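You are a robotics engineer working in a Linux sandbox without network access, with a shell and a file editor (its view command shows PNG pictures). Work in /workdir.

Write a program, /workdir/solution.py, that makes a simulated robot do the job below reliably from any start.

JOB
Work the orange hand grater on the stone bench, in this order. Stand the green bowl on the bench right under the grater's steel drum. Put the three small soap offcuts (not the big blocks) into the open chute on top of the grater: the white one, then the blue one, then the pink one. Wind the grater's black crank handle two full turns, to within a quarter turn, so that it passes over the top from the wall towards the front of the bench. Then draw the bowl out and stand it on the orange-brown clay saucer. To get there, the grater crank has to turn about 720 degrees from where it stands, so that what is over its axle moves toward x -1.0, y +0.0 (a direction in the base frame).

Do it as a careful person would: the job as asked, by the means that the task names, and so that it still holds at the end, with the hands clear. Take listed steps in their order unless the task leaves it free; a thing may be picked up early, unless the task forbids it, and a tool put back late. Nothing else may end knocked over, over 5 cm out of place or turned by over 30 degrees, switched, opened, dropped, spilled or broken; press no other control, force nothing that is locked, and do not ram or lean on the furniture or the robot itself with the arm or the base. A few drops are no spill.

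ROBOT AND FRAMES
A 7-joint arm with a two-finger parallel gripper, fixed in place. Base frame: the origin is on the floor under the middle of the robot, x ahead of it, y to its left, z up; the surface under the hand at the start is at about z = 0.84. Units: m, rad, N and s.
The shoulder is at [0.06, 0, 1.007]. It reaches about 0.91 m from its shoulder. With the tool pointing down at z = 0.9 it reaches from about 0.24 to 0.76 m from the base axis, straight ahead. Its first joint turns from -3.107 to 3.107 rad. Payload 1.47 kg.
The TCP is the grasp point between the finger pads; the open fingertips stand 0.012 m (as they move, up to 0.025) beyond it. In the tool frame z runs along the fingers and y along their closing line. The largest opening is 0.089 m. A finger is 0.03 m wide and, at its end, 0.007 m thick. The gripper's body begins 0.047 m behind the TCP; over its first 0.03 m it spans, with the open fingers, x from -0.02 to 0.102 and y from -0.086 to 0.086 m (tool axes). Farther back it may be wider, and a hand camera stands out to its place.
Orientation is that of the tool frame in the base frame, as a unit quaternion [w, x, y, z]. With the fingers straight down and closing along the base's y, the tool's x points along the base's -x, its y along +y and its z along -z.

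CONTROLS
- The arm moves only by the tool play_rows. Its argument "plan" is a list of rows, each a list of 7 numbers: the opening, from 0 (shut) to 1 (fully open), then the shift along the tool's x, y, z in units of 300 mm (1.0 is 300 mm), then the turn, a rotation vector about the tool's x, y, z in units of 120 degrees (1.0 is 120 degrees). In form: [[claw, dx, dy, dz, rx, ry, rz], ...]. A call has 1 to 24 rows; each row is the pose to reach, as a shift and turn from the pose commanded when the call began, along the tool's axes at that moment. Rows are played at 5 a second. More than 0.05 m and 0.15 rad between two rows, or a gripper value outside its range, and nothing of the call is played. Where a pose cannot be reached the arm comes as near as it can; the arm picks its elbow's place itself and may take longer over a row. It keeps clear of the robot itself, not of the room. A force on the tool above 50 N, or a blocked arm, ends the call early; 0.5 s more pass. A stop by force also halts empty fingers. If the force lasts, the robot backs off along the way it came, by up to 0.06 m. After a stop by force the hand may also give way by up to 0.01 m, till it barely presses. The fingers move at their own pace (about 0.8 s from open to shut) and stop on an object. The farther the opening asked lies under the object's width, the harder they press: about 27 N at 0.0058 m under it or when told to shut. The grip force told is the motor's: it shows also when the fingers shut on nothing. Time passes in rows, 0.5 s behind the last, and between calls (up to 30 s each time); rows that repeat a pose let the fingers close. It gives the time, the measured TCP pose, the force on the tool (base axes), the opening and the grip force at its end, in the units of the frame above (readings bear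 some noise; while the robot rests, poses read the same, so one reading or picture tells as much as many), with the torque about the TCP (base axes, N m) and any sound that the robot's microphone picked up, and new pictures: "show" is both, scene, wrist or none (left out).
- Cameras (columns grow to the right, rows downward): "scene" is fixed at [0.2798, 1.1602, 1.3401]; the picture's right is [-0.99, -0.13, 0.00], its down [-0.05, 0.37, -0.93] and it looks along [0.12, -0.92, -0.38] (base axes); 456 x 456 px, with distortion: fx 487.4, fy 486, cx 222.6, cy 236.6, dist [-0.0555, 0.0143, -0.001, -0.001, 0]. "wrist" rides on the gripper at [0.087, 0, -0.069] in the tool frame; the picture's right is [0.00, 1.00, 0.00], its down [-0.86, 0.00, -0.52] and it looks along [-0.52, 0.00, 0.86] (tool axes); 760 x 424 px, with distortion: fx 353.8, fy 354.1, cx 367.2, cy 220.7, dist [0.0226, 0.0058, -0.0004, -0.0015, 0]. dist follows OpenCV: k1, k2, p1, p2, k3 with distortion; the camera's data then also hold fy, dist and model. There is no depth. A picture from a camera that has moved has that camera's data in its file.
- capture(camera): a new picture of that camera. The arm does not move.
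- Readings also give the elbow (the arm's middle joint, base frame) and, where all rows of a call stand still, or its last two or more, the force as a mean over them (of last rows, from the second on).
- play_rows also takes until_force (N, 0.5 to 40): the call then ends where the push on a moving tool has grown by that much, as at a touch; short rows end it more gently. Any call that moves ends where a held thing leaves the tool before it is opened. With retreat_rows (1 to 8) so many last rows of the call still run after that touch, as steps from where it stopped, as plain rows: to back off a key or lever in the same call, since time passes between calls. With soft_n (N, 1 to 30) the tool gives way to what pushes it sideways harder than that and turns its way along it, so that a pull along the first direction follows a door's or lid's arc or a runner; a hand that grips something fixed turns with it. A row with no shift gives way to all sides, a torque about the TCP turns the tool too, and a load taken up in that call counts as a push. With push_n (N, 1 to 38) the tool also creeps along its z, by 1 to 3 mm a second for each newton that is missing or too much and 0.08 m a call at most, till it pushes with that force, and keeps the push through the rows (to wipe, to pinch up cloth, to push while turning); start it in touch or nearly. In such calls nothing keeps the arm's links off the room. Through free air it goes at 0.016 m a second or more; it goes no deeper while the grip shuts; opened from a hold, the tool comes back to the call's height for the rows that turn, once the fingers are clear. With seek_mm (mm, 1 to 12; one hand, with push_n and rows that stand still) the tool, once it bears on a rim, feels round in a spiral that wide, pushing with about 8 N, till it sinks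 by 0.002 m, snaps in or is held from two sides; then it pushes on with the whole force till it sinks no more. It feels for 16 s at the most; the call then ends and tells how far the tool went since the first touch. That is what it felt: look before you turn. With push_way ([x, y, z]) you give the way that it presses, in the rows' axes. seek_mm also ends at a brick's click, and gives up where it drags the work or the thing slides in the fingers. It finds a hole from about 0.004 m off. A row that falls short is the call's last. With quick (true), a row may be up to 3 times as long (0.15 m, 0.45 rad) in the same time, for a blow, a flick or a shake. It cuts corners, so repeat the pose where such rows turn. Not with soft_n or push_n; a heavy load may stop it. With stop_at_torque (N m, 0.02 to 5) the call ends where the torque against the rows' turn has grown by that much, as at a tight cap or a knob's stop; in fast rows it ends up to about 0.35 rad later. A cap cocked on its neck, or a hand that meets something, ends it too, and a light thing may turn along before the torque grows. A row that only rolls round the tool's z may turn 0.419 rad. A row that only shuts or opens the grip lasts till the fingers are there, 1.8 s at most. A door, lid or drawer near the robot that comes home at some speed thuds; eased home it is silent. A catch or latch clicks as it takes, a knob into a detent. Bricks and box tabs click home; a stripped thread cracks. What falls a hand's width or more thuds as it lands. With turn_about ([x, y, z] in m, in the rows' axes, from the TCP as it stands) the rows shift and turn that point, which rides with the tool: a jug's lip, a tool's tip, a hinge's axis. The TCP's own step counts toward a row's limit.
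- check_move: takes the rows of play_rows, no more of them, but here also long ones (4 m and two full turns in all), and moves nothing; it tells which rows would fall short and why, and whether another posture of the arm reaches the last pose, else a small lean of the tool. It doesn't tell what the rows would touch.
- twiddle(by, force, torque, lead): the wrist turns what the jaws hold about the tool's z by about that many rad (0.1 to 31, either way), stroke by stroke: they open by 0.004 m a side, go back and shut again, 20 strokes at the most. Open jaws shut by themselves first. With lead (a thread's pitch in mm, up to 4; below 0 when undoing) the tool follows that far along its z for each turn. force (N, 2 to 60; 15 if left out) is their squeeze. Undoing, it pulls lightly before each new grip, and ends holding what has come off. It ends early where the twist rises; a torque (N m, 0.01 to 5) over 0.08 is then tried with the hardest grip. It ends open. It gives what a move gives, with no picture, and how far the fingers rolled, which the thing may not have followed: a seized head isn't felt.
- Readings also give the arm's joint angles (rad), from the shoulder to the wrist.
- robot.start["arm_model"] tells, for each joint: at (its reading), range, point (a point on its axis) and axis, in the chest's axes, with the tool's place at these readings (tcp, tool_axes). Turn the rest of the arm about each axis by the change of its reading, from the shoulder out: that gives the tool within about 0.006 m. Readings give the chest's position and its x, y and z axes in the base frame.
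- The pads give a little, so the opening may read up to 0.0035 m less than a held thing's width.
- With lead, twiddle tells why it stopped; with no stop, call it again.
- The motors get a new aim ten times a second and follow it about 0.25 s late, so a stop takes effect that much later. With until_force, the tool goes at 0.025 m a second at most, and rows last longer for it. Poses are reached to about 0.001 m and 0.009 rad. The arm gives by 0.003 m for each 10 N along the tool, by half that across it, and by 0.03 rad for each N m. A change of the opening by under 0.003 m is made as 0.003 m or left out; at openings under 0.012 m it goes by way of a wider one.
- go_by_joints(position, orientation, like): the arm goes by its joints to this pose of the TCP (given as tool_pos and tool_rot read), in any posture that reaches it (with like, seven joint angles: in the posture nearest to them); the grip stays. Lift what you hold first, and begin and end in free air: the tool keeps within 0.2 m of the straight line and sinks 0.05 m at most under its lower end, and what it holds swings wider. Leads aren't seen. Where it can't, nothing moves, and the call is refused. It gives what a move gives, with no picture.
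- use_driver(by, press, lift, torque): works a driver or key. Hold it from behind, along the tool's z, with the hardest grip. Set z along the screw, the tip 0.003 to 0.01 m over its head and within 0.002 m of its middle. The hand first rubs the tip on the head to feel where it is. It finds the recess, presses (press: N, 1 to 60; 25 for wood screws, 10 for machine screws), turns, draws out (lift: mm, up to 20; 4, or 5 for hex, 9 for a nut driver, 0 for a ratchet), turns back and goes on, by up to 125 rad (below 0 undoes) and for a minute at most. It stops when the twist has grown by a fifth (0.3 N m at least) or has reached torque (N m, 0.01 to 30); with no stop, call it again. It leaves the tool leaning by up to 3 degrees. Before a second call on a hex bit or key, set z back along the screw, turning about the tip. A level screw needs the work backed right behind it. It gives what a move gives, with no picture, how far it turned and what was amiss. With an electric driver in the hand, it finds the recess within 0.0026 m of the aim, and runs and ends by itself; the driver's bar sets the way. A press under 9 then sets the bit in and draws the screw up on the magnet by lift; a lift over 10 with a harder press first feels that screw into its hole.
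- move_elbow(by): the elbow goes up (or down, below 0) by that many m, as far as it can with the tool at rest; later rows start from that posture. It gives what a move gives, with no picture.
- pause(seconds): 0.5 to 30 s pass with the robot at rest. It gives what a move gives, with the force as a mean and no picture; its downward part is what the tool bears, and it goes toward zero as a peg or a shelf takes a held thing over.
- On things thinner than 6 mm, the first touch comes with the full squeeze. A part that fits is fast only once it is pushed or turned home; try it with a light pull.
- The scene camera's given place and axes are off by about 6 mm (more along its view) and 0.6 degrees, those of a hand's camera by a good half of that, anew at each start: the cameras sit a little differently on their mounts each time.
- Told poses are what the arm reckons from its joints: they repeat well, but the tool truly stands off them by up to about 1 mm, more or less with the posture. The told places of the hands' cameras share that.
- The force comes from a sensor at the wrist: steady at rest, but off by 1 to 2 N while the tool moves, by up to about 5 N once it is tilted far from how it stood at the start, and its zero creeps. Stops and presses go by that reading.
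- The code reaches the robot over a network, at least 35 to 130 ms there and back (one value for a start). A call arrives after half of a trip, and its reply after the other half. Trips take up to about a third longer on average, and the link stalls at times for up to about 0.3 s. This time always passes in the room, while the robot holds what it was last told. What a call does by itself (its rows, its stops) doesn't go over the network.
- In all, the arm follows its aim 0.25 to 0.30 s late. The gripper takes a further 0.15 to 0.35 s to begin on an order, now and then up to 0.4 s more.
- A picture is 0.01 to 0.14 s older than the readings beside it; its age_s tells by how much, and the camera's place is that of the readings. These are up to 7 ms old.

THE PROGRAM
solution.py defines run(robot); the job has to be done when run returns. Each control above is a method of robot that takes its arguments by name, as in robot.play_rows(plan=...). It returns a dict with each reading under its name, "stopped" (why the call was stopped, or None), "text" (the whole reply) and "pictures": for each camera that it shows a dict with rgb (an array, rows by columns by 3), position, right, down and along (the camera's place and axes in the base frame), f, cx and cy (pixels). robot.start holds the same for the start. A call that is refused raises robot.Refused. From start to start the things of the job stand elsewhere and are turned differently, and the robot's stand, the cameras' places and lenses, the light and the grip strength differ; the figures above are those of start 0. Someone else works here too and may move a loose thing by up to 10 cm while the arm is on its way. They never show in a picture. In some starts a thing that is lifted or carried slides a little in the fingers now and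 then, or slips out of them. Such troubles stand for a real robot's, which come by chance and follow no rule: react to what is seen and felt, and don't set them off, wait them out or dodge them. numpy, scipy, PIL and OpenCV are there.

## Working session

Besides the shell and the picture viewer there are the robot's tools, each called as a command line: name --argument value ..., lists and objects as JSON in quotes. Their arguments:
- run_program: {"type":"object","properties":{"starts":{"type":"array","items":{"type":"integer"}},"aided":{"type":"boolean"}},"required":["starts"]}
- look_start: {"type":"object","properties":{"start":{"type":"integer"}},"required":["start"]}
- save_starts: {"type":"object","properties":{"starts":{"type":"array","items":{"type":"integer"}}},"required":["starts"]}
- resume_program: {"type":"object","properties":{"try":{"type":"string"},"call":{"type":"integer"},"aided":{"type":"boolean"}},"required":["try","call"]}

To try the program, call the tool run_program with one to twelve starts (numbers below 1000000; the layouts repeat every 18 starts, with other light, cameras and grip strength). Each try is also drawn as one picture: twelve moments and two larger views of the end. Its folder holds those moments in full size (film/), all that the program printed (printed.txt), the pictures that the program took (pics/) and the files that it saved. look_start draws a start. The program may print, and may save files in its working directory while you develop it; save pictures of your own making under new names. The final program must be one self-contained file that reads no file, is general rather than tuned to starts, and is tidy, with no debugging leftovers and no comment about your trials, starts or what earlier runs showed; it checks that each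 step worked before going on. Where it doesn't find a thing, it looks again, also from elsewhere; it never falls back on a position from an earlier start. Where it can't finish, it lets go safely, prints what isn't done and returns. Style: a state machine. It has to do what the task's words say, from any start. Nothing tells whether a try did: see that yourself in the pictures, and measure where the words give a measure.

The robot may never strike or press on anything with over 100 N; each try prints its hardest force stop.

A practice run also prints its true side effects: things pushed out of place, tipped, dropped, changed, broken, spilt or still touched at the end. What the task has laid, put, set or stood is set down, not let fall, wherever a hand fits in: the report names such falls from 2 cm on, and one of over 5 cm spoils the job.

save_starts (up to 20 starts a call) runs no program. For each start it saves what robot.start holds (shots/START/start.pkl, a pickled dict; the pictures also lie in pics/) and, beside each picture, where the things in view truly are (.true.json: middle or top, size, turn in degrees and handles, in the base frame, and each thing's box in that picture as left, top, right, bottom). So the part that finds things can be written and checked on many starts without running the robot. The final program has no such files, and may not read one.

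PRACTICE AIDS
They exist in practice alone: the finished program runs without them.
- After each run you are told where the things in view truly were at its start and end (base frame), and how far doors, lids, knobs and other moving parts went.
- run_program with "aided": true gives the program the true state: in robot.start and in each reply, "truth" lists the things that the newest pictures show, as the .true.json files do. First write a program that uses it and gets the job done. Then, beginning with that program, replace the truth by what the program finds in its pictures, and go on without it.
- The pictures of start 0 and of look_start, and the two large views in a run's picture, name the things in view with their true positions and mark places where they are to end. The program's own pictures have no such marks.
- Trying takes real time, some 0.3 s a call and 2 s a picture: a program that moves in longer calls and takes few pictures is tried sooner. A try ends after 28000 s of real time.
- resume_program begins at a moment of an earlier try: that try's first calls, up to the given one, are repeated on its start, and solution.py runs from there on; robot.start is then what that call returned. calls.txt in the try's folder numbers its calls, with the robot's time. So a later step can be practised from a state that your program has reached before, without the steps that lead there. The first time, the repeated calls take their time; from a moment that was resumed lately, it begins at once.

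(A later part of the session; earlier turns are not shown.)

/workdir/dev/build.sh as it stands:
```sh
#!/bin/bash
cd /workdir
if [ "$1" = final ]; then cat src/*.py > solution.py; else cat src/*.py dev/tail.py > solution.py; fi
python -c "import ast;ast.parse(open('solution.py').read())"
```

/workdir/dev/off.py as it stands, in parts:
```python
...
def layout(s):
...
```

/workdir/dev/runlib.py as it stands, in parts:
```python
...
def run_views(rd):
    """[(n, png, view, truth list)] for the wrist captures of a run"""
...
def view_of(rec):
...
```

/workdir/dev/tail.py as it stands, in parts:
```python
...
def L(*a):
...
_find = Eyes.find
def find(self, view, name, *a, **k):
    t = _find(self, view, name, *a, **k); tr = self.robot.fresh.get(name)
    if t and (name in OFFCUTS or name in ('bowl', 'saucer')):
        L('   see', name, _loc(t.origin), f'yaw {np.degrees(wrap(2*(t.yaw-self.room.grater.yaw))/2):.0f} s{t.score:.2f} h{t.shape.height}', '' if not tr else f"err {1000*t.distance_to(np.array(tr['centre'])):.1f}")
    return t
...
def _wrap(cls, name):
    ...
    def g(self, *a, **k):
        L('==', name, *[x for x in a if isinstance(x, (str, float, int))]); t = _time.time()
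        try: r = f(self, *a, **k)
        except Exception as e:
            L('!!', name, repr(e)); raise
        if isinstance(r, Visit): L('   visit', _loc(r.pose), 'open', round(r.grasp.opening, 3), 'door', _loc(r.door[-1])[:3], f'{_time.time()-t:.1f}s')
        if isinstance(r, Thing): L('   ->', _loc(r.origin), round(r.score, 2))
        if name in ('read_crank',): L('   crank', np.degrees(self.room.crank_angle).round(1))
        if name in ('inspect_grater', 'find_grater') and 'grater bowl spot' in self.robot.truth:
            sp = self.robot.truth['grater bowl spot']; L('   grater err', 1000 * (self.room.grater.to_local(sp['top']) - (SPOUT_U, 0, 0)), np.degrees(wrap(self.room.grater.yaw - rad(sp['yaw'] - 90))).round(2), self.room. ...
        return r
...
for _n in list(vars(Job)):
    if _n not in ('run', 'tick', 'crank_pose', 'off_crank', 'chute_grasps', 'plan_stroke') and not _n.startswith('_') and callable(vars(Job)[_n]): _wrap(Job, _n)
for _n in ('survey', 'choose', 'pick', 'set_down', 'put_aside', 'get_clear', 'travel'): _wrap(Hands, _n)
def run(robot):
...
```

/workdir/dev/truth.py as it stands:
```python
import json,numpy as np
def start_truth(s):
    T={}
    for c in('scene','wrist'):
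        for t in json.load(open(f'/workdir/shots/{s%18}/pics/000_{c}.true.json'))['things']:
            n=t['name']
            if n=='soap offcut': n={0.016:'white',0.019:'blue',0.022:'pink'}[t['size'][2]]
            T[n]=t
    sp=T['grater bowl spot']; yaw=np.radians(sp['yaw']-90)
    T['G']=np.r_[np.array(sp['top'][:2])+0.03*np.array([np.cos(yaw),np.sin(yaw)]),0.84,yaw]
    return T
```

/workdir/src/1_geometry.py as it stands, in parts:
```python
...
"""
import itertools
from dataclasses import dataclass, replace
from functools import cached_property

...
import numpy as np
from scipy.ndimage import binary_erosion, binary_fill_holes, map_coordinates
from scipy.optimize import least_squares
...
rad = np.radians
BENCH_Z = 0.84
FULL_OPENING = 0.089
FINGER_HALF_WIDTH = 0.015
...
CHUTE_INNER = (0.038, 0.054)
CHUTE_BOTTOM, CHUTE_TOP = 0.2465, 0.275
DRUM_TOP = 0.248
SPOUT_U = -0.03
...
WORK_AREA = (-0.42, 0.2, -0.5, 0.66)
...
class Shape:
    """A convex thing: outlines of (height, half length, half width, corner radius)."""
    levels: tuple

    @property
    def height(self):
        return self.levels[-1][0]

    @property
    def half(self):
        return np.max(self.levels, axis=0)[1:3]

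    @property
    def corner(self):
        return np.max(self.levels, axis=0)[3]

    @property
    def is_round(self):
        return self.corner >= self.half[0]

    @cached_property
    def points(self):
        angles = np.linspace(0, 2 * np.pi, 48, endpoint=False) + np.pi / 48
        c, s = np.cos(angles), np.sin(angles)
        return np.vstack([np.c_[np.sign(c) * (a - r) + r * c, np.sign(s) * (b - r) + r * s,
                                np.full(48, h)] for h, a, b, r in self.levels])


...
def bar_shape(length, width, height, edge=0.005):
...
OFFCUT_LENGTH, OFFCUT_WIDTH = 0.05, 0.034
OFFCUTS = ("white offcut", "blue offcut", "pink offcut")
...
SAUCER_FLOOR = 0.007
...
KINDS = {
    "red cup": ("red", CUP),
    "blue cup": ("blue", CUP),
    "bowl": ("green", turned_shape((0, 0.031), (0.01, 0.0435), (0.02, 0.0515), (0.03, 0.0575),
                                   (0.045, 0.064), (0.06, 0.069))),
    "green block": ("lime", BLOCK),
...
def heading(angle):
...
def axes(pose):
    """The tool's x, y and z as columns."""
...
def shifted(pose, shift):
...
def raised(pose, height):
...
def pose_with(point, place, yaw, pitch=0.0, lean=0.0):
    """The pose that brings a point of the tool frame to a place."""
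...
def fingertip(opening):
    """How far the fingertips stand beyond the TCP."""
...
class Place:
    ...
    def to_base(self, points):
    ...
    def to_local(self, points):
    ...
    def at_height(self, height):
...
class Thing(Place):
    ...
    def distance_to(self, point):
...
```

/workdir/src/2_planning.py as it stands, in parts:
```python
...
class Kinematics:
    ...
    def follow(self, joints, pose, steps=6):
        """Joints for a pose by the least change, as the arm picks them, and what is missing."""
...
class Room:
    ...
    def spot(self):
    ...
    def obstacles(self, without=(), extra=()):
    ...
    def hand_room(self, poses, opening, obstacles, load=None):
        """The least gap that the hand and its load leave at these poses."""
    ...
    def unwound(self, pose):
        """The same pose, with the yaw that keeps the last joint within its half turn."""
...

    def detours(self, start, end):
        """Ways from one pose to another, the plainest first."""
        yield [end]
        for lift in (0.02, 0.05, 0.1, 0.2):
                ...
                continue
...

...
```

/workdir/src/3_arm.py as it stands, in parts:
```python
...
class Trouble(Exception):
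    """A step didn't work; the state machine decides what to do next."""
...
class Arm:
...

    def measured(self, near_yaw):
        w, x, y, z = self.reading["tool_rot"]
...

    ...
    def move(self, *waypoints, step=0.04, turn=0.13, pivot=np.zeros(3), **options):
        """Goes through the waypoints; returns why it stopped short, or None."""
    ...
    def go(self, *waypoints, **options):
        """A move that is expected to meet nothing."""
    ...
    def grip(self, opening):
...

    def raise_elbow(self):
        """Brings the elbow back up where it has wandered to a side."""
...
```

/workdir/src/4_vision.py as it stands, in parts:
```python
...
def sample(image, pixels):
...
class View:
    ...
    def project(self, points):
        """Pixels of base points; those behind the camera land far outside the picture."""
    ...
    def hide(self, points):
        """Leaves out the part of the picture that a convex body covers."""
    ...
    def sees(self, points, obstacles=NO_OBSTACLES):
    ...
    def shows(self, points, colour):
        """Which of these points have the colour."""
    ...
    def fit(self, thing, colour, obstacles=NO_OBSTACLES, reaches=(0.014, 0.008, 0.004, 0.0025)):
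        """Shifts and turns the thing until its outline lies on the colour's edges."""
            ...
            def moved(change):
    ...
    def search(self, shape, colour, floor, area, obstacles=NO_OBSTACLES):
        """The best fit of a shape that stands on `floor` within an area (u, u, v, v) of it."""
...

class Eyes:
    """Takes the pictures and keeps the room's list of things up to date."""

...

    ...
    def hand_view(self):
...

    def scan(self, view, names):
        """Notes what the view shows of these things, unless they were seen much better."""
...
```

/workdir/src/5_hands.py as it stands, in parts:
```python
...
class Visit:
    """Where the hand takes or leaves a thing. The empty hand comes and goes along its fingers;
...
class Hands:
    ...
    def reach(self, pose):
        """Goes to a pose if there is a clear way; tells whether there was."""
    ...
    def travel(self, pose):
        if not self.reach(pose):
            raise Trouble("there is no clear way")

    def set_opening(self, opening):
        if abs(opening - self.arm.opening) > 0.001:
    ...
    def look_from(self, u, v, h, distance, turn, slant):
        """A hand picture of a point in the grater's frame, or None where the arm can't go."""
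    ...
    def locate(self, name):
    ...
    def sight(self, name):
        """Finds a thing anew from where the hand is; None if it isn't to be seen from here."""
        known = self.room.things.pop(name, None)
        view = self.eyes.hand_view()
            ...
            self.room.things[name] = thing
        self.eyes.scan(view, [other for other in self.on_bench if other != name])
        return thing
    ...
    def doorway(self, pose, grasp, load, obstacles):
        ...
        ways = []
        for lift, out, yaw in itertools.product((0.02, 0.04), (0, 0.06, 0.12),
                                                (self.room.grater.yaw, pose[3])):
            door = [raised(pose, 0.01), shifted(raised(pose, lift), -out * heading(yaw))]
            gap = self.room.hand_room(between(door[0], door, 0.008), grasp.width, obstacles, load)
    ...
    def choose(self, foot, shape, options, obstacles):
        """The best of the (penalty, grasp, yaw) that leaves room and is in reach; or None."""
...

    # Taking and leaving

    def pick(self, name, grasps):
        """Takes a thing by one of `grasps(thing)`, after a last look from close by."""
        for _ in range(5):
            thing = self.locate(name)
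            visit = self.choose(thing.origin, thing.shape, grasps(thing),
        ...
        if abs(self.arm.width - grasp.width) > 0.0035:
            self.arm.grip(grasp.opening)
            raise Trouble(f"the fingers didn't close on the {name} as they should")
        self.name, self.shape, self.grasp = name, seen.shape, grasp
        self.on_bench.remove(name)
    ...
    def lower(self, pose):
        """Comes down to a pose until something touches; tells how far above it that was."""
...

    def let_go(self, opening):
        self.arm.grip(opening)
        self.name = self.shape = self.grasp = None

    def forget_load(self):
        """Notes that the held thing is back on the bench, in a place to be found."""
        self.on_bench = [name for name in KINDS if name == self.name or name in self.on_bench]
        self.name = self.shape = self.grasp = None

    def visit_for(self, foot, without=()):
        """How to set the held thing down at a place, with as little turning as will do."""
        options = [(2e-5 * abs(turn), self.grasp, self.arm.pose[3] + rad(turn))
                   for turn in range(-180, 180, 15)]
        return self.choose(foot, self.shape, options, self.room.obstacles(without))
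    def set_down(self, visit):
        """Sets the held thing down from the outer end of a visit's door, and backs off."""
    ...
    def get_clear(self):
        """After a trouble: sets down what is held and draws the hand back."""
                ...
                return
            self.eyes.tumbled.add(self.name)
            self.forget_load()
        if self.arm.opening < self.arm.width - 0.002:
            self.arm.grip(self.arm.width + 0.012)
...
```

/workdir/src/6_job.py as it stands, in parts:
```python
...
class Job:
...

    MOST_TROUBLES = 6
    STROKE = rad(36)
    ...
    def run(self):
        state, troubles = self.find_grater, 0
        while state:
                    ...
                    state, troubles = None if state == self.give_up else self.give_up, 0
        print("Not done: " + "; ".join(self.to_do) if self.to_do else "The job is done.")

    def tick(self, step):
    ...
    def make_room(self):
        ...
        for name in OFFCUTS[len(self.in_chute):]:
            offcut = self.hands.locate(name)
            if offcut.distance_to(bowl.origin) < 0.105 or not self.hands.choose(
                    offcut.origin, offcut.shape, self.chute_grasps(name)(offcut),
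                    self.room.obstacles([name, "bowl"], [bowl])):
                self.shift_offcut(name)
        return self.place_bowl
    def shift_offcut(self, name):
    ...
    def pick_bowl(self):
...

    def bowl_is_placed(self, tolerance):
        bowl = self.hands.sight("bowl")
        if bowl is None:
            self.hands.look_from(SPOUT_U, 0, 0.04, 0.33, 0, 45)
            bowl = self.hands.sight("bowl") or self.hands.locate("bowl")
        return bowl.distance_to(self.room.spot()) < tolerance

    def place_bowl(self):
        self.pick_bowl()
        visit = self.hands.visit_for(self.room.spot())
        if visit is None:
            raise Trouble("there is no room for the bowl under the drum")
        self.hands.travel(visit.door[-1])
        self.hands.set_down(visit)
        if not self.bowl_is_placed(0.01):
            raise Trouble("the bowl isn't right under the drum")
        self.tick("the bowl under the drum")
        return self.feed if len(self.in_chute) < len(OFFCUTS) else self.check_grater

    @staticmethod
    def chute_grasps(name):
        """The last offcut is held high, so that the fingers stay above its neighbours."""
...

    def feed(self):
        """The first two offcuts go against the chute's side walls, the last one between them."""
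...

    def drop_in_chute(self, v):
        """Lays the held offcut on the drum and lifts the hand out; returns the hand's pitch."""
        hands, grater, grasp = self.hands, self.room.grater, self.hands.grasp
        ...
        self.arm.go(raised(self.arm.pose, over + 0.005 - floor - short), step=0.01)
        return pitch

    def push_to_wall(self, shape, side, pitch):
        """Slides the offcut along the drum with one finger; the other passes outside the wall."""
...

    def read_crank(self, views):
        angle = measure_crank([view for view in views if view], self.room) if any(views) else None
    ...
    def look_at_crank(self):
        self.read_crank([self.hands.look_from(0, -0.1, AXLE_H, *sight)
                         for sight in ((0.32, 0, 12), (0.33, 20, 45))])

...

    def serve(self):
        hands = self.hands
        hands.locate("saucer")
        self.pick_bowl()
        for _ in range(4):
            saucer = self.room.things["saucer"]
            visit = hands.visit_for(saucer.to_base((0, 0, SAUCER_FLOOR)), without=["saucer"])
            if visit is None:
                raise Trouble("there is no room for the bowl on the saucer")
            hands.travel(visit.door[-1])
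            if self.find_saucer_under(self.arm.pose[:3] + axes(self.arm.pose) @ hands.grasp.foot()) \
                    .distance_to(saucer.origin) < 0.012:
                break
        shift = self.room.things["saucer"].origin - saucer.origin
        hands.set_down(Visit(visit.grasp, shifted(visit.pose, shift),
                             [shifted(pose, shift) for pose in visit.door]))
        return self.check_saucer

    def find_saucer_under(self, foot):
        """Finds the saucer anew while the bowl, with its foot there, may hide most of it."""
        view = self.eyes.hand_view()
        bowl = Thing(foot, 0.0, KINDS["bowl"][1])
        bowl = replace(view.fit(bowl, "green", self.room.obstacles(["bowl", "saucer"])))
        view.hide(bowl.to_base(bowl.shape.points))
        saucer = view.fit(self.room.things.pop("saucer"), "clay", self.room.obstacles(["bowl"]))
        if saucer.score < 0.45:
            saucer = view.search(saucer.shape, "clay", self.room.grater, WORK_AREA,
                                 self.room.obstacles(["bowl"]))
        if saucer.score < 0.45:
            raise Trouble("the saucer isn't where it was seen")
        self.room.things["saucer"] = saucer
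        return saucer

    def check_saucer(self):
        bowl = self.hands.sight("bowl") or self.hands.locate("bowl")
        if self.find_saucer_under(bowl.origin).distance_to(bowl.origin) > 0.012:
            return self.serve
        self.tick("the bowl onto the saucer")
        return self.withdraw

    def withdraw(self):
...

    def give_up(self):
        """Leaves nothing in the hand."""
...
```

```bash
cd /workdir; cat dev/easy.txt; python - <<'E'
import re
def sub(p,a,b,n=1):
    s=open(p).read(); assert s.count(a)>=1,(p,a); open(p,'w').write(s.replace(a,b) if n==0 else s.replace(a,b,n))
P='src/2_planning.py'
sub(P,'''    def detours(self, start, end):''','''    def rest(self):
        """A pose high over the bench, and the easy posture that belongs to it."""
        azimuth = self.kinematics.azimuth(self.spot())
        pose = np.r_[self.kinematics.shoulder[:2], BENCH_Z + 0.42, azimuth, rad(20), 0]
        pose = shifted(pose, 0.33 * heading(azimuth))
        return pose, self.kinematics.follow(np.array([azimuth, -0.6, 0, 1.6, 0, 1.4, 0]), pose, 20)[0]

    def detours(self, start, end):''')
A='src/3_arm.py'
sub(A,'''    def raise_elbow(self):''','''    def take_posture(self, joints):
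        """Changes the posture while the tool ends where it is."""
        self.reading = self.robot.go_by_joints(position=self.reading["tool_pos"], like=list(joints),
                                               orientation=self.reading["tool_rot"])
        self.pose = self.measured(self.pose[3])

    def raise_elbow(self):''')
E
cat > dev/t_rest.py <<'E'
exec(open('/workdir/dev/off.py').read())
for s in range(18):
    d,K,R=layout(s); p,q=R.rest(); print(s,R.grater.to_local(p[:3]),q,K.follow(q,p)[1].round(4),round(R.hand_room([p],0.089,R.obstacles()),3),np.array(d['joint angles']))
print(K.limits.T)
E
python dev/t_rest.py
```

```text
    def easy_posture(self, pose):
        """Joints for a pose with the elbow up and the upper arm untwisted."""
        azimuth = self.azimuth(pose)
        joints = np.array([azimuth, -0.4, 0, 1.9, 0, 1.2, azimuth - pose[3]])
        for _ in range(6):
            joints[[0, 2]] += 0.5 * joints[2] * np.array([1, -1])
            joints = self.follow(joints, pose, steps=12)[0]
        return joints

0 [-0.251 -0.07   0.42 ] [ 0.307 -0.603 -0.     1.834 -0.     1.562 -0.   ] 0.0005 0.216 [-0.635 -0.372  0.136  1.356  0.056  2.152  2.665]
1 [-0.261 -0.095  0.42 ] [ 0.389 -0.603 -0.     1.833 -0.     1.562  0.   ] 0.0005 0.226 [ 0.831 -0.333 -0.017  1.333 -0.005  2.142 -2.33 ]
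2 [-0.251 -0.07   0.42 ] [ 0.307 -0.603 -0.     1.833 -0.     1.562  0.   ] 0.0005 0.216 [ 1.038 -0.106  0.129  0.922  0.017  2.327 -1.963]
3 [-0.213 -0.046  0.42 ] [-0.538 -0.604 -0.     1.834  0.     1.562 -0.   ] 0.0005 0.178 [ 1.134 -0.412 -0.375  1.349 -0.18   2.175 -2.454]
4 [-0.315 -0.1    0.42 ] [-1.232 -0.603  0.     1.833  0.     1.563  0.   ] 0.0005 0.278 [-1.344 -0.251 -0.003  1.258 -0.009  2.133  1.787]
5 [-0.311 -0.059  0.42 ] [-0.577 -0.604  0.     1.834  0.     1.562  0.   ] 0.0005 0.272 [-1.192 -0.286  0.023  1.292  0.007  2.136  1.976]
6 [-0.271 -0.122  0.42 ] [ 0.466 -0.603 -0.     1.833 -0.     1.563  0.   ] 0.0005 0.238 [ 1.129 -0.291 -0.002  1.297 -0.002  2.135 -2.016]
7 [-0.262 -0.054  0.42 ] [-0.558 -0.604  0.     1.834  0.     1.562 -0.   ] 0.0005 0.225 [-0.654 -0.367  0.098  1.358  0.04   2.147  2.604]
8 [-0.299 -0.078  0.42 ] [ 0.282 -0.603 -0.     1.833 -0.     1.562 -0.   ] 0.0005 0.262 [ 0.925 -0.312  0.03   1.314  0.01   2.14  -2.182]
9 [-0.269 -0.077  0.42 ] [-0.475 -0.603  0.     1.833  0.     1.563  0.   ] 0.0005 0.233 [-0.639 -0.358  0.051  1.353  0.023  2.147  2.562]
10 [-0.278 -0.102  0.42 ] [-0.396 -0.603 -0.     1.833  0.     1.563 -0.   ] 0.0005 0.243 [-1.115 -0.293  0.003  1.297  0.002  2.136  2.03 ]
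11 [-0.299 -0.078  0.42 ] [ 0.282 -0.603 -0.     1.833 -0.     1.562  0.   ] 0.0005 0.262 [-0.752 -0.414  0.328  1.36   0.157  2.171  2.78 ]
12 [-0.307 -0.104  0.42 ] [ 0.359 -0.603 -0.     1.833 -0.     1.562  0.   ] 0.0005 0.271 [ 1.059 -0.044  0.08   1.047  0.003  2.138 -1.998]
13 [-0.307 -0.104  0.42 ] [ 0.359 -0.603 -0.     1.833 -0.     1.563  0.   ] 0.0005 0.271 [ 1.021 -0.468 -0.463  1.353 -0.251  2.199 -2.69 ]
14 [-0.299 -0.078  0.42 ] [ 0.282 -0.603 -0.     1.834 -0.     1.562  0.   ] 0.0005 0.262 [-0.691 -0.372  0.162  1.353  0.066  2.155  2.637]
15 [-0.316 -0.132  0.42 ] [ 0.432 -0.603 -0.     1.834 -0.     1.562  0.   ] 0.0005 0.281 [ 0.75  -0.325  0.096  1.323  0.037  2.14  -2.279]
16 [-0.261 -0.095  0.42 ] [ 0.39  -0.603 -0.     1.833 -0.     1.562 -0.   ] 0.0005 0.226 [-0.747 -0.405  0.293  1.36   0.138  2.166  2.742]
17 [-0.213 -0.046  0.42 ] [-0.538 -0.603  0.     1.833  0.     1.562  0.   ] 0.0005 0.178 [-0.862 -0.318 -0.033  1.319 -0.012  2.14   2.238]
[[-3.054 -2.025 -3.054 -0.052 -3.054 -1.658 -3.054]
 [ 3.054  2.059  3.054  3.159  3.054  3.107  3.054]]
```

```bash
cd /workdir; cat > dev/ed.py <<'E'
def sub(p,a,b):
    p='/workdir/'+p; s=open(p).read(); assert s.count(a)==1,(p,s.count(a),a); open(p,'w').write(s.replace(a,b))
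def between(p,a,b,new):
    """replace from the start of a up to (not including) b"""
    p='/workdir/'+p; s=open(p).read(); assert s.count(a)==1,(p,s.count(a),a); i=s.index(a); j=s.index(b,i) if b else len(s); open(p,'w').write(s[:i]+new+s[j:])
G,P,A,V,H,J=['src/'+n+'.py' for n in ('1_geometry','2_planning','3_arm','4_vision','5_hands','6_job')]; T='dev/tail.py'
E
python - <<'E'
exec(open('/workdir/dev/ed.py').read())
sub(G,'import itertools\n','import itertools\nfrom collections import Counter\n')
between(P,'    def rest(self):','    def detours','''    def rest(self):
        """A pose high over the bench, and the easy posture that belongs to it."""
        azimuth = self.kinematics.azimuth(self.spot())
        place = np.r_[self.kinematics.shoulder[:2], BENCH_Z + 0.42] + 0.33 * heading(azimuth)
        return np.r_[place, azimuth, rad(20), 0], np.array([azimuth, -0.6, 0, 1.83, 0, 1.56, 0])

''')
# vision
sub(V,'''class Eyes:''','''def place_in_chute(view, grater, name):
    """Where along the drum an even patch of an offcut's colour lies, or None. The bare drum
    is uneven with its holes."""
    colour, shape = KINDS[name]
    across = np.arange(-CHUTE_INNER[1], CHUTE_INNER[1], 0.001)
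    points = grater.to_base([(u, v, DRUM_TOP + shape.height - 0.002)
                             for v in across for u in np.linspace(-0.011, 0.011, 23)])
    coloured = (view.sees(points) & view.shows(points, colour)).reshape(len(across), -1)
    bright = sample(view.rgb.max(axis=2), view.project(points)).reshape(len(across), -1)
    even = (coloured.mean(axis=1) > 0.8) & (bright.min(axis=1) > 0.7 * np.median(bright, axis=1))
    ends = np.flatnonzero(np.diff(np.r_[0, even, 0])).reshape(-1, 2)
    first, last = max(ends, key=np.ptp, default=(0, 0))
    return across[first:last].mean() if last - first >= 20 else None


class Eyes:''')
between(V,'    def find(self, view','',"""    def find(self, view, name, height=0.0):
        \"\"\"The thing as this view shows it, standing so high over the bench; or None.\"\"\"
        colour, shape = KINDS[name]
        shapes = [shape]
        if name in OFFCUTS and name in self.tumbled:
            shapes += [bar_shape(OFFCUT_LENGTH, shape.height, OFFCUT_WIDTH),
                       bar_shape(OFFCUT_WIDTH, shape.height, OFFCUT_LENGTH)]
        floor, obstacles = self.room.grater.at_height(height), self.room.obstacles([name])
        fits = [view.search(shape, colour, floor, WORK_AREA, obstacles) for shape in shapes]
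        if name in self.room.things:
            fits.append(view.fit(self.room.things[name], colour, obstacles))
        thing = max(fits, key=lambda fit: fit.score)
        return thing if thing.score >= (0.5 if "cup" in name else self.SURE) else None

    def scan(self, view, names):
        \"\"\"Notes what the view shows of these things, unless they were seen much better in a
        place that this view doesn't refute.\"\"\"
        for name in names:
            thing, known = self.find(view, name), self.room.things.get(name)
            if thing is None:
                continue
            if known is None or thing.score > known.score - 0.15 or \\
                    thing.distance_to(known.origin) > 0.02 and view.sees(
                        known.origin[None], self.room.obstacles([name])).all():
                self.room.things[name] = thing
""")
# hands
sub(H,'''    def set_opening(self, opening):''','''    def rest(self):
        """Brings the empty hand up and the arm into its easy posture; tells whether it moved."""
        pose, joints = self.room.rest()
        if np.abs(self.arm.joints - joints).max() < 0.3:
            return False
        if not self.reach(pose) and self.arm.pose[2] < BENCH_Z + 0.3:
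            return False
        if np.abs(self.arm.joints - joints).max() > 0.3:
            self.arm.take_posture(pose, joints)
        return True

    def set_opening(self, opening):''')
between(A,'    def take_posture','    def raise_elbow','''    def take_posture(self, pose, joints):
        x, y, z, w = Rotation.from_matrix(axes(pose)).as_quat().tolist()
        self.reading = self.robot.go_by_joints(position=pose[:3].tolist(), orientation=[w, x, y, z],
                                               like=joints.tolist())
        self.pose = self.measured(pose[3])

''')
sub(H,'''        if not self.reach(pose):
            raise Trouble("there is no clear way")''','''        if not (self.reach(pose) or self.grasp is None and self.rest() and self.reach(pose)):
            raise Trouble("there is no clear way")''')
between(H,'        known = self.room.things.pop(name, None)','        self.eyes.scan(view, [other','''        known = self.room.things.get(name, self.room.grater)
        view = self.eyes.hand_view()
        thing = self.eyes.find(view, name, known.origin[2] - self.room.grater.origin[2])
        self.room.things.pop(name, None)
        if thing:
            self.room.things[name] = thing
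''')
sub(H,'''        for lift, out, yaw in itertools.product((0.02, 0.04), (0, 0.06, 0.12),''','''        for lift, out, yaw in itertools.product((0.025, 0.04), (0, 0.06, 0.12),''')
sub(H,'door = [raised(pose, 0.01),','door = [raised(pose, 0.015),')
sub(H,'''    # Taking and leaving
''','''    def choose_grasp(self, name, grasps, extra=(), without=()):
        """A visit that takes a thing, if need be from the easy posture; or None."""
        thing = self.locate(name)
        case = thing.origin, thing.shape, list(grasps(thing)), \\
            self.room.obstacles([name, *without], extra)
        return self.choose(*case) or (self.choose(*case) if self.rest() else None)

    # Taking and leaving
''')
between(H,'''        for _ in range(5):
            thing = self.locate(name)''','            if visit is None:','''        if self.arm.wrist_is_flipped:
            self.rest()
        for _ in range(5):
            thing = self.locate(name)
            visit = self.choose_grasp(name, grasps)
''')
sub(A,'''    def measured(self''','''    @property
    def wrist_is_flipped(self):
        return self.joints[5] < 0.1 or abs(self.joints[4]) > 1.6

    def measured(self''')
between(H,'    def let_go(self','    def visit_for','''    def let_go(self, opening):
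        self.arm.grip(opening)
        self.name = self.shape = self.grasp = None

    def note_on_bench(self, name):
        self.on_bench = [kind for kind in KINDS if kind == name or kind in self.on_bench]

    def note_lost(self, name):
        """It lies somewhere on the bench, maybe on another face."""
        self.note_on_bench(name)
        self.eyes.tumbled.add(name)

''')
sub(H,'''        self.arm.grip(grasp.opening)
        self.forget_load()
''','''        self.let_go(grasp.opening)
        self.note_on_bench(name)
''')
sub(H,'''            self.eyes.tumbled.add(self.name)
            self.forget_load()
''','''            self.note_lost(self.name)
            self.let_go(self.grasp.opening)
''')
# job
sub(J,'MOST_TROUBLES = 6','MOST_RUNS = 10')
between(J,'        state, troubles = self.find_grater, 0','        print("Not done','''        state, troubled, runs = self.find_grater, False, Counter()
        while state:
            runs[state] += 1
            if runs[state] > self.MOST_RUNS:
                state = None if state == self.give_up else self.give_up
                continue
            try:
                if troubled:
                    self.hands.get_clear()
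                state, troubled = state(), False
            except (Trouble, self.robot.Refused) as trouble:
                print(f"{state.__name__}: {trouble}")
                troubled = True
''')
between(J,'''            offcut = self.hands.locate(name)
            if offcut.distance_to(bowl.origin) < 0.105''','                self.shift_offcut(name)','''            if self.hands.locate(name).distance_to(bowl.origin) < 0.105 or \\
                    not self.hands.choose_grasp(name, self.chute_grasps(name), [bowl], ["bowl"]):
''')
between(J,'    def bowl_is_placed','    @staticmethod','''    def bowl_is_placed(self, tolerance):
        bowl = self.hands.sight("bowl") or self.hands.locate("bowl")
        return bowl.distance_to(self.room.spot()) < tolerance

    def place_bowl(self):
        if self.hands.locate("bowl").distance_to(self.room.spot()) > 0.008:
            self.pick_bowl()
            visit = self.hands.visit_for(self.room.spot())
            if visit is None:
                raise Trouble("there is no room for the bowl under the drum")
            self.hands.travel(visit.door[-1])
            self.hands.set_down(visit)
            if not self.bowl_is_placed(0.01):
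                raise Trouble("the bowl isn't right under the drum")
        self.tick("the bowl under the drum")
        return self.feed if len(self.in_chute) < len(OFFCUTS) else self.check_bowl

''')
between(J,'    def feed(self):','    def drop_in_chute','''    def next_offcut(self):
        """Its name and its side: the first two go against the chute's side walls, to leave room
        for the last one between them."""
        return OFFCUTS[len(self.in_chute)], (1, -1, 0)[len(self.in_chute)]

    def feed(self):
        name, side = self.next_offcut()
        if name not in self.room.things and self.look_in_chute(name) is not None:
            return self.settle
        try:
            self.hands.pick(name, self.chute_grasps(name))
        except OutOfReach:
            return self.make_room
        self.drop_in_chute(0.015 * side)
        return self.settle

    def look_in_chute(self, name):
        for sight in ((0.19, 0, 0), (0.2, 0, 12), (0.24, 20, 20)):
            if view := self.hands.look_from(0, 0, DRUM_TOP, *sight):
                if (v := place_in_chute(view, self.room.grater, name)) is not None:
                    return v
        return None

    def settle(self):
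        """Sees that the offcut lies in the chute, and pushes it to its side."""
        name, side = self.next_offcut()
        for pushes in range(4):
            v = self.look_in_chute(name)
            if v is None:
                self.hands.note_lost(name)
                return self.feed
            if not side or side * v > 0.032 or pushes == 3:
                break
            self.push_to_wall(KINDS[name][1], side, v)
        self.hands.on_bench = [kind for kind in self.hands.on_bench if kind != name]
        self.in_chute.append(KINDS[name][1])
        self.tick(f"the {name} into the chute")
        return self.feed if len(self.in_chute) < len(OFFCUTS) else self.check_bowl

''')
sub(J,"and lifts the hand out; returns the hand's pitch.","and lifts the hand out.")
between(J,'''        return pitch

    def push_to_wall''','    def read_crank','''
    def push_to_wall(self, shape, side, v):
        """Slides the offcut along the drum with one finger; the other passes outside the wall."""
        hands, grater = self.hands, self.room.grater

        def pad_at(v, h):
            corner = (-FINGER_HALF_WIDTH, side * FULL_OPENING / 2, fingertip(FULL_OPENING))
            return self.room.unwound(
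                pose_with(corner, grater.to_base((-0.008, side * v, h)), grater.yaw, pitch))

        start = max(-0.026, side * v - OFFCUT_WIDTH / 2 - 0.009)
        end = CHUTE_INNER[1] - OFFCUT_WIDTH
        low = DRUM_TOP + shape.height - 0.011
        for pitch in rad(self.CHUTE_PITCHES):
            if hands.reach(pad_at(start, CHUTE_TOP + 0.012)):
                break
        else:
            raise Trouble("the chute is out of reach")
        if hands.lower(pad_at(start, low)) < 0.004:
            self.arm.move(pad_at(end + 0.004, low), step=0.0015, until_force=hands.TOUCH)
            self.arm.go(shifted(self.arm.pose, -side * 0.003 * heading(grater.yaw + np.pi / 2)))
        self.arm.go(raised(self.arm.pose, 0.04), step=0.015)

    def check_bowl(self):
        """Before winding: the bowl still stands under the drum."""
        self.hands.look_from(SPOUT_U, 0, 0.03, 0.42, 0, 27)
        return self.wind if self.bowl_is_placed(0.012) else self.place_bowl

''')
sub(J,'((0.32, 0, 12), (0.33, 20, 45))','((0.32, 0, 12), (0.33, 10, 32))')
between(J,'    def serve(self):','    def give_up','''    def serve(self):
        hands = self.hands
        hands.locate("saucer")
        self.pick_bowl()
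        for _ in range(4):
            saucer = self.room.things["saucer"]
            visit = hands.visit_for(saucer.to_base((0, 0, SAUCER_FLOOR)), without=["saucer"])
            if visit is None:
                raise Trouble("there is no room for the bowl on the saucer")
            hands.travel(raised(visit.door[-1], 0.005))
            shift = self.find_saucer_with_bowl_in_hand().origin - saucer.origin
            if np.linalg.norm(shift) < 0.012:
                break
        else:
            raise Trouble("the saucer doesn't stay in its place")
        hands.travel(shifted(visit.door[-1], shift))
        hands.set_down(Visit(visit.grasp, shifted(visit.pose, shift),
                             [shifted(pose, shift) for pose in visit.door]))
        return self.check_saucer

    def find_saucer_with_bowl_in_hand(self):
        """Where the bowl hides the saucer, it is carried a little to each side in turn."""
        pose = self.arm.pose
        for shift in (np.zeros(3), *(0.1 * heading(pose[3] + rad(way)) for way in (180, 90, -90, 0))):
            if shift.any() and not self.hands.reach(shifted(pose, shift)):
                continue
            foot = self.arm.pose[:3] + axes(self.arm.pose) @ self.hands.grasp.foot()
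            if saucer := self.eyes.find_saucer(self.eyes.hand_view(), foot):
                return saucer
        del self.room.things["saucer"]
        raise Trouble("the saucer isn't where it was seen")

    def check_saucer(self):
        bowl = self.hands.sight("bowl") or self.hands.locate("bowl")
        saucer = self.eyes.find_saucer(self.eyes.hand_view(), bowl.origin)
        if saucer is None or saucer.distance_to(bowl.origin) > 0.012:
            return self.serve
        self.tick("the bowl onto the saucer")
        return self.withdraw

    def withdraw(self):
        self.hands.travel(self.room.rest()[0])
        return None

''')
sub(V,'''    def scan(self, view, names):''','''    def find_saucer(self, view, foot):
        """Finds the saucer anew while the bowl, with its foot there, may hide most of it."""
        obstacles = self.room.obstacles(["bowl", "saucer"])
        bowl = view.fit(Thing(foot, 0.0, KINDS["bowl"][1]), "green", obstacles)
        view.hide(bowl.to_base(bowl.shape.points))
        saucer = max(view.search(KINDS["saucer"][1], "clay", self.room.grater, WORK_AREA, obstacles),
                     view.fit(self.room.things["saucer"], "clay", obstacles),
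                     key=lambda fit: fit.score)
        if saucer.score < 0.45:
            return None
        self.room.things["saucer"] = saucer
        return saucer

    def scan(self, view, names):''')
sub(T,"'crank_pose', 'off_crank', ","'crank_pose', 'off_crank', 'next_offcut', ")
sub(T,"for _n in ('survey', 'choose',","_wrap(Eyes, 'find_saucer')\nfor _n in ('rest', 'survey', 'choose',")
sub(T,"        if name in ('read_crank',)","        if name == 'look_in_chute': L('   v', r)\n        if name == 'inspect_grater': L('   mount', *self.eyes.mount.round(5)); L('   graterat', *self.room.grater.origin.round(4), round(self.room.grater.yaw, 4))\n        if name in ('read_crank',)")
sub(T,"if name in ('inspect_grater', 'find_grater') and 'grater bowl spot' in self.robot.truth:","if name in ('inspect_grater', 'find_grater') and 'grater bowl spot' in self.robot.truth:")
E
dev/build.sh
cat > dev/t_chute.py <<'E'
exec(open('/workdir/dev/runlib.py').read())
d,K,R=layout(0); recs=run_views('runs/009_start0')
for r in recs:
    if r[0] in (7,9,12,14,89,113,129,134,137,226,228):
        v=view_of(r); print(r[0],[place_in_chute(v,R.grater,n) for n in OFFCUTS])
E
python dev/t_chute.py
```

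```text
7 [None, None, None]
9 [None, None, None]
12 [None, None, None]
14 [None, None, None]
89 [np.float64(0.03800000000000007), None, None]
113 [None, None, None]
129 [None, None, np.float64(0.002500000000000051)]
134 [None, None, np.float64(-0.0014999999999999528)]
137 [None, np.float64(-0.032999999999999995), np.float64(-0.0004999999999999519)]
226 [np.float64(0.033000000000000064), np.float64(-0.03349999999999999), np.float64(-0.0009999999999999514)]
228 [np.float64(0.035500000000000066), np.float64(-0.031999999999999994), np.float64(0.000500000000000049)]
```

```bash
cd /workdir; python - <<'E'
exec(open('/workdir/dev/ed.py').read())
between(V,"    across = np.arange(-CHUTE_INNER[1]","\n\nclass Eyes",'''    u, v = np.meshgrid(*(np.arange(-half, half, 0.001) for half in CHUTE_INNER))
    points = grater.to_base(np.c_[u.ravel(), v.ravel(), np.full(u.size, DRUM_TOP + shape.height)])
    coloured = (view.sees(points) & view.shows(points, colour)).reshape(u.shape)
    bright = sample(view.rgb.max(axis=2), view.project(points)).reshape(u.shape)
    patch = {"size": (17, 29), "mode": "constant"}
    even = (uniform_filter(coloured.astype(float), **patch) > 0.9) \\
        & (minimum_filter(bright, **patch) > 0.72 * uniform_filter(bright, **patch))
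    return v[even].mean() if even.sum() >= 10 else None
''')
sub(G,'from scipy.ndimage import binary_erosion, binary_fill_holes, map_coordinates','from scipy.ndimage import (binary_erosion, binary_fill_holes, map_coordinates, minimum_filter,\n                           uniform_filter)')
E
python dev/t_chute.py; dev/build.sh
```

```text
7 [None, None, None]
9 [None, None, None]
12 [None, None, None]
14 [None, None, None]
89 [np.float64(0.03241666666666674), None, None]
113 [np.float64(0.02853333333333341), np.float64(-0.03271052631578945), None]
129 [None, np.float64(-0.0324035087719298), np.float64(0.0034519230769231284)]
134 [None, np.float64(-0.03576315789473683), np.float64(-0.00033582089552233946)]
137 [np.float64(0.031833333333333415), None, np.float64(-0.0001621621621621137)]
226 [None, np.float64(-0.03409999999999998), np.float64(-1.754385964907425e-05)]
228 [np.float64(0.02908333333333341), np.float64(-0.03362499999999998), np.float64(0.0018117647058824033)]
```

```bash
cd /workdir; python - <<'E'
exec(open('/workdir/dev/ed.py').read())
between(J,"        for pushes in range(4):","        self.hands.on_bench = [kind",'''        for _ in range(3):
            v = self.look_in_chute(name)
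            if v is None:
                self.hands.note_lost(name)
                return self.feed
            if not side or self.push_to_wall(KINDS[name][1], side, v):
                break
''')
sub(J,'''with one finger; the other passes outside the wall."""''','''with one finger, while the other passes outside the
        wall; tells whether the finger was stopped one offcut's width from that wall."""''')
between(J,"        if hands.lower(pad_at(start, low)) < 0.004:","    def check_bowl",'''        home = False
        if hands.lower(pad_at(start, low)) < 0.004:
            touched = self.arm.move(pad_at(end + 0.005, low), step=0.0015, until_force=hands.TOUCH)
            home = touched and np.linalg.norm((self.arm.pose - pad_at(end, low))[:2]) < 0.004
            self.arm.go(shifted(self.arm.pose, -side * 0.003 * heading(grater.yaw + np.pi / 2)))
        self.arm.go(raised(self.arm.pose, 0.04), step=0.015)
        return home

''')
sub(T,"if name == 'look_in_chute': L('   v', r)","if name in ('look_in_chute', 'push_to_wall'): L('   v', r)")
E
dev/build.sh
```

```text
(no output)
```

run_program --starts '[0,1,2,3]' --aided true

```text
start 0: the program ran to its end; ended at 458 s after 244 calls; force stops 0; side effects: none; picture: runs/010_start0/film.png
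truly, at the start (base frame, m): grating bowl middle [0.352, 0.266, 0.87], turned -150.0 degrees; grater bowl spot top [0.596, 0.17, 0.84], turned 90.0 degrees; soap offcut middle [0.518, 0.536, 0.848], turned 177.0 degrees; soap offcut middle [0.315, -0.026, 0.849], turned -140.0 degrees; soap offcut middle [0.578, -0.052, 0.851], turned -5.0 degrees; grater crank middle [0.63, 0.162, 1.04], turned to -0.0 degrees (shut 0.0, open 360.0); drip dish middle [0.363, 0.538, 0.847], turned 167.0 degrees; doser gate lever middle [0.609, -0.115, 1.092], turned to -0.0 degrees (shut 0.0, open 60.0); doser lever middle [0.693, -0.232, 1.203], turned to -0.0 degrees (shut 0.0, open 46.0); powder pot middle [0.316, -0.14, 0.88], turned 90.0 degrees
truly, at the end (base frame, m): grating bowl middle [0.362, 0.538, 0.874], turned -143.0 degrees; grater bowl spot top [0.596, 0.17, 0.84], turned 90.0 degrees; soap offcut middle [0.615, 0.136, 1.096], turned 0.0 degrees; soap offcut middle [0.616, 0.17, 1.098], turned 0.0 degrees; grater crank middle [0.63, 0.162, 1.04], turned to 724.1 degrees (shut 0.0, open 360.0); drip dish middle [0.363, 0.538, 0.847], turned 167.0 degrees; doser gate lever middle [0.609, -0.115, 1.092], turned to -0.0 degrees (shut 0.0, open 60.0)
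truly, parts that move: grater crank turns from 0 (shut) to 360 (open) degrees: -0 at the start, -0 to 724.1 on the way, 724.1 at the end; doser gate lever turns from 0 (shut) to 60 (open) degrees: -0 at the start, -0 to -0 on the way, -0 at the end; doser lever turns from 0 (shut) to 46 (open) degrees: -0 at the start, -0 to -0 on the way, -0 at the end; soap press lever turns from 0 (shut) to 82 (open) degrees: -0 at the start, -0 to -0 on the way, -0 at the end; melter valve turns from 0 (shut) to 90 (open) degrees: 0 at the start, 0 to 0 on the way, 0 at the end; right soap bench drawer slides from 0 (shut) to 321 (open) mm: 0 at the start, 0 to 0 on the way, 0 at the end
The job is done.

start 1: the program ran to its end; ended at 639 s after 391 calls; force stops 0; side effects: none; picture: runs/010_start1/film.png
truly, at the start (base frame, m): grating bowl middle [0.327, 0.214, 0.87], turned -33.0 degrees; grater bowl spot top [0.596, 0.22, 0.84], turned 90.0 degrees; soap offcut middle [0.567, 0.533, 0.848], turned 96.0 degrees; grater chute top [0.626, 0.22, 1.089], turned 90.0 degrees; soap offcut middle [0.394, -0.105, 0.849], turned -3.0 degrees; soap offcut middle [0.438, -0.175, 0.851], turned -12.0 degrees; grater crank middle [0.63, 0.212, 1.04], turned to -0.0 degrees (shut 0.0, open 360.0); drip dish middle [0.353, 0.418, 0.847], turned -153.0 degrees
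truly, at the end (base frame, m): grating bowl middle [0.35, 0.419, 0.874], turned -31.0 degrees; grater bowl spot top [0.596, 0.22, 0.84], turned 90.0 degrees; soap offcut middle [0.615, 0.186, 1.096], turned -180.0 degrees; soap offcut middle [0.615, 0.221, 1.097], turned 0.0 degrees; grater crank middle [0.63, 0.212, 1.04], turned to 721.0 degrees (shut 0.0, open 360.0); drip dish middle [0.353, 0.418, 0.847], turned -153.0 degrees; plain soap block middle [0.316, 0.572, 0.858], turned -180.0 degrees; plain soap block middle [0.316, 0.647, 0.858], turned -180.0 degrees; right soap bench drawer middle [0.419, 0.34, 0.725], slid to 0.0 (shut 0.0, open 0.321); plain soap block middle [0.32, 0.757, 0.858], turned 90.0 degrees
truly, parts that move: grater crank turns from 0 (shut) to 360 (open) degrees: -0 at the start, -0 to 721 on the way, 721 at the end; doser gate lever turns from 0 (shut) to 60 (open) degrees: -0 at the start, -0 to -0 on the way, -0 at the end; doser lever turns from 0 (shut) to 46 (open) degrees: -0 at the start, -0 to -0 on the way, -0 at the end; soap press lever turns from 0 (shut) to 82 (open) degrees: -0 at the start, -0 to -0 on the way, -0 at the end; melter valve turns from 0 (shut) to 90 (open) degrees: 0 at the start, 0 to 0 on the way, 0 at the end; melter lid turns from 0 (shut) to 92 (open) degrees: -0 at the start, -0 to -0 on the way, -0 at the end; right soap bench drawer slides from 0 (shut) to 321 (open) mm: 0 at the start, 0 to 0 on the way, 0 at the end; clay filter tap turns from 0 (shut) to 90 (open) degrees: 0 at the start, 0 to 0 on the way, 0 at the end
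feed: stopped in row 24: the held thing left the tool; the commanded pose is now the measured one
Not done: the bowl onto the saucer

start 2: the program ran to its end; ended at 550 s after 298 calls; force stops 0; side effects: none; picture: runs/010_start2/film.png
truly, at the start (base frame, m): grating bowl middle [0.307, 0.161, 0.87], turned -11.0 degrees; grater bowl spot top [0.596, 0.17, 0.84], turned 90.0 degrees; soap offcut middle [0.433, 0.489, 0.848], turned 19.0 degrees; grater chute top [0.626, 0.17, 1.089], turned 90.0 degrees; soap offcut middle [0.342, -0.031, 0.849], turned 101.0 degrees; soap offcut middle [0.463, -0.094, 0.851], turned -102.0 degrees; grater crank middle [0.63, 0.162, 1.04], turned to -0.0 degrees (shut 0.0, open 360.0); drip dish middle [0.329, 0.359, 0.847], turned -54.0 degrees
truly, at the end (base frame, m): grating bowl middle [0.597, 0.17, 0.87], turned -13.0 degrees; soap offcut middle [0.637, 0.155, 1.096], turned -180.0 degrees; soap offcut middle [0.455, 0.071, 0.851], turned 180.0 degrees; grater crank middle [0.63, 0.162, 1.04], turned to -0.2 degrees (shut 0.0, open 360.0); drip dish middle [0.329, 0.359, 0.847], turned -54.0 degrees; powder pot middle [0.316, -0.14, 0.88], turned 90.0 degrees; doser gate lever middle [0.609, -0.115, 1.092], turned to -0.0 degrees (shut 0.0, open 60.0); powder cup middle [0.336, -0.25, 0.88], turned 90.0 degrees; right soap bench drawer middle [0.419, 0.29, 0.725], slid to 0.0 (shut 0.0, open 0.321)
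truly, parts that move: grater crank turns from 0 (shut) to 360 (open) degrees: -0 at the start, -0.2 to -0 on the way, -0.2 at the end; doser gate lever turns from 0 (shut) to 60 (open) degrees: -0 at the start, -0 to -0 on the way, -0 at the end; doser lever turns from 0 (shut) to 46 (open) degrees: -0 at the start, -0 to -0 on the way, -0 at the end; soap press lever turns from 0 (shut) to 82 (open) degrees: -0 at the start, -0 to -0 on the way, -0 at the end; melter valve turns from 0 (shut) to 90 (open) degrees: 0 at the start, 0 to 0 on the way, 0 at the end; right soap bench drawer slides from 0 (shut) to 321 (open) mm: 0 at the start, 0 to 0 on the way, 0 at the end; clay filter tap turns from 0 (shut) to 90 (open) degrees: 0 at the start, 0 to 0 on the way, 0 at the end
feed: the pink offcut doesn't go into the chute
feed: the pink offcut doesn't go into the chute
feed: the pink offcut doesn't go into the chute
feed: the pink offcut doesn't go into the chute
feed: the pink offcut doesn't go into the chute
feed: the pink offcut doesn't go into the chute
feed: the pink offcut doesn't go into the chute
feed: the pink offcut doesn't go into the chute
Not done: the pink offcut into the chute; two turns of the crank; the bowl onto the saucer

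start 3: the program ran to its end; ended at 543 s after 261 calls; force stops 0; side effects: none; picture: runs/010_start3/film.png
truly, at the start (base frame, m): grating bowl middle [0.441, 0.101, 0.87], turned 134.0 degrees; grater bowl spot top [0.506, -0.266, 0.84], turned 45.0 degrees; soap offcut middle [0.6, 0.07, 0.848], turned 150.0 degrees; grater chute top [0.527, -0.287, 1.089], turned 45.0 degrees; soap offcut middle [0.288, -0.226, 0.849], turned -64.0 degrees; soap offcut middle [0.378, -0.002, 0.851], turned 142.0 degrees; grater crank middle [0.525, -0.296, 1.04], turned to -0.0 degrees (shut 0.0, open 360.0); drip dish middle [0.669, 0.201, 0.847], turned -151.0 degrees
truly, at the end (base frame, m): grating bowl middle [0.506, -0.268, 0.87], turned 133.0 degrees; grater bowl spot top [0.506, -0.266, 0.84], turned 45.0 degrees; soap offcut middle [0.559, -0.268, 1.095], turned -45.0 degrees; soap offcut middle [0.509, -0.319, 1.096], turned 135.0 degrees; soap offcut middle [0.462, -0.066, 0.851], turned 81.0 degrees; grater crank middle [0.525, -0.296, 1.04], turned to -0.1 degrees (shut 0.0, open 360.0); drip dish middle [0.669, 0.201, 0.847], turned -151.0 degrees; doser gate lever middle [0.314, -0.476, 1.092], turned to -0.0 degrees (shut 0.0, open 60.0); soap press lever middle [0.846, -0.153, 1.12], turned to -0.0 degrees (shut 0.0, open 82.0)
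truly, parts that move: grater crank turns from 0 (shut) to 360 (open) degrees: -0 at the start, -0.1 to -0 on the way, -0.1 at the end; doser gate lever turns from 0 (shut) to 60 (open) degrees: -0 at the start, -0 to -0 on the way, -0 at the end; doser lever turns from 0 (shut) to 46 (open) degrees: -0 at the start, -0 to -0 on the way, -0 at the end; soap press lever turns from 0 (shut) to 82 (open) degrees: -0 at the start, -0 to -0 on the way, -0 at the end; melter valve turns from 0 (shut) to 90 (open) degrees: 0 at the start, 0 to 0 on the way, 0 at the end; right soap bench drawer slides from 0 (shut) to 321 (open) mm: 0 at the start, 0 to 0 on the way, 0 at the end
place_bowl: the fingers didn't close on the bowl as they should
feed: stopped in row 3: the held thing left the tool; the commanded pose is now the measured one
feed: stopped in row 5: the held thing left the tool; the commanded pose is now the measured one
feed: stopped in row 3: the held thing left the tool; the commanded pose is now the measured one
feed: stopped in row 12: the held thing left the tool; the commanded pose is now the measured one
feed: stopped in row 3: the held thing left the tool; the commanded pose is now the measured one
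feed: stopped in row 3: the held thing left the tool; the commanded pose is now the measured one
feed: stopped in row 9: the held thing left the tool; the commanded pose is now the measured one
feed: stopped in row 24: the held thing left the tool; the commanded pose is now the measured one
Not done: the pink offcut into the chute; two turns of the crank; the bowl onto the saucer
```

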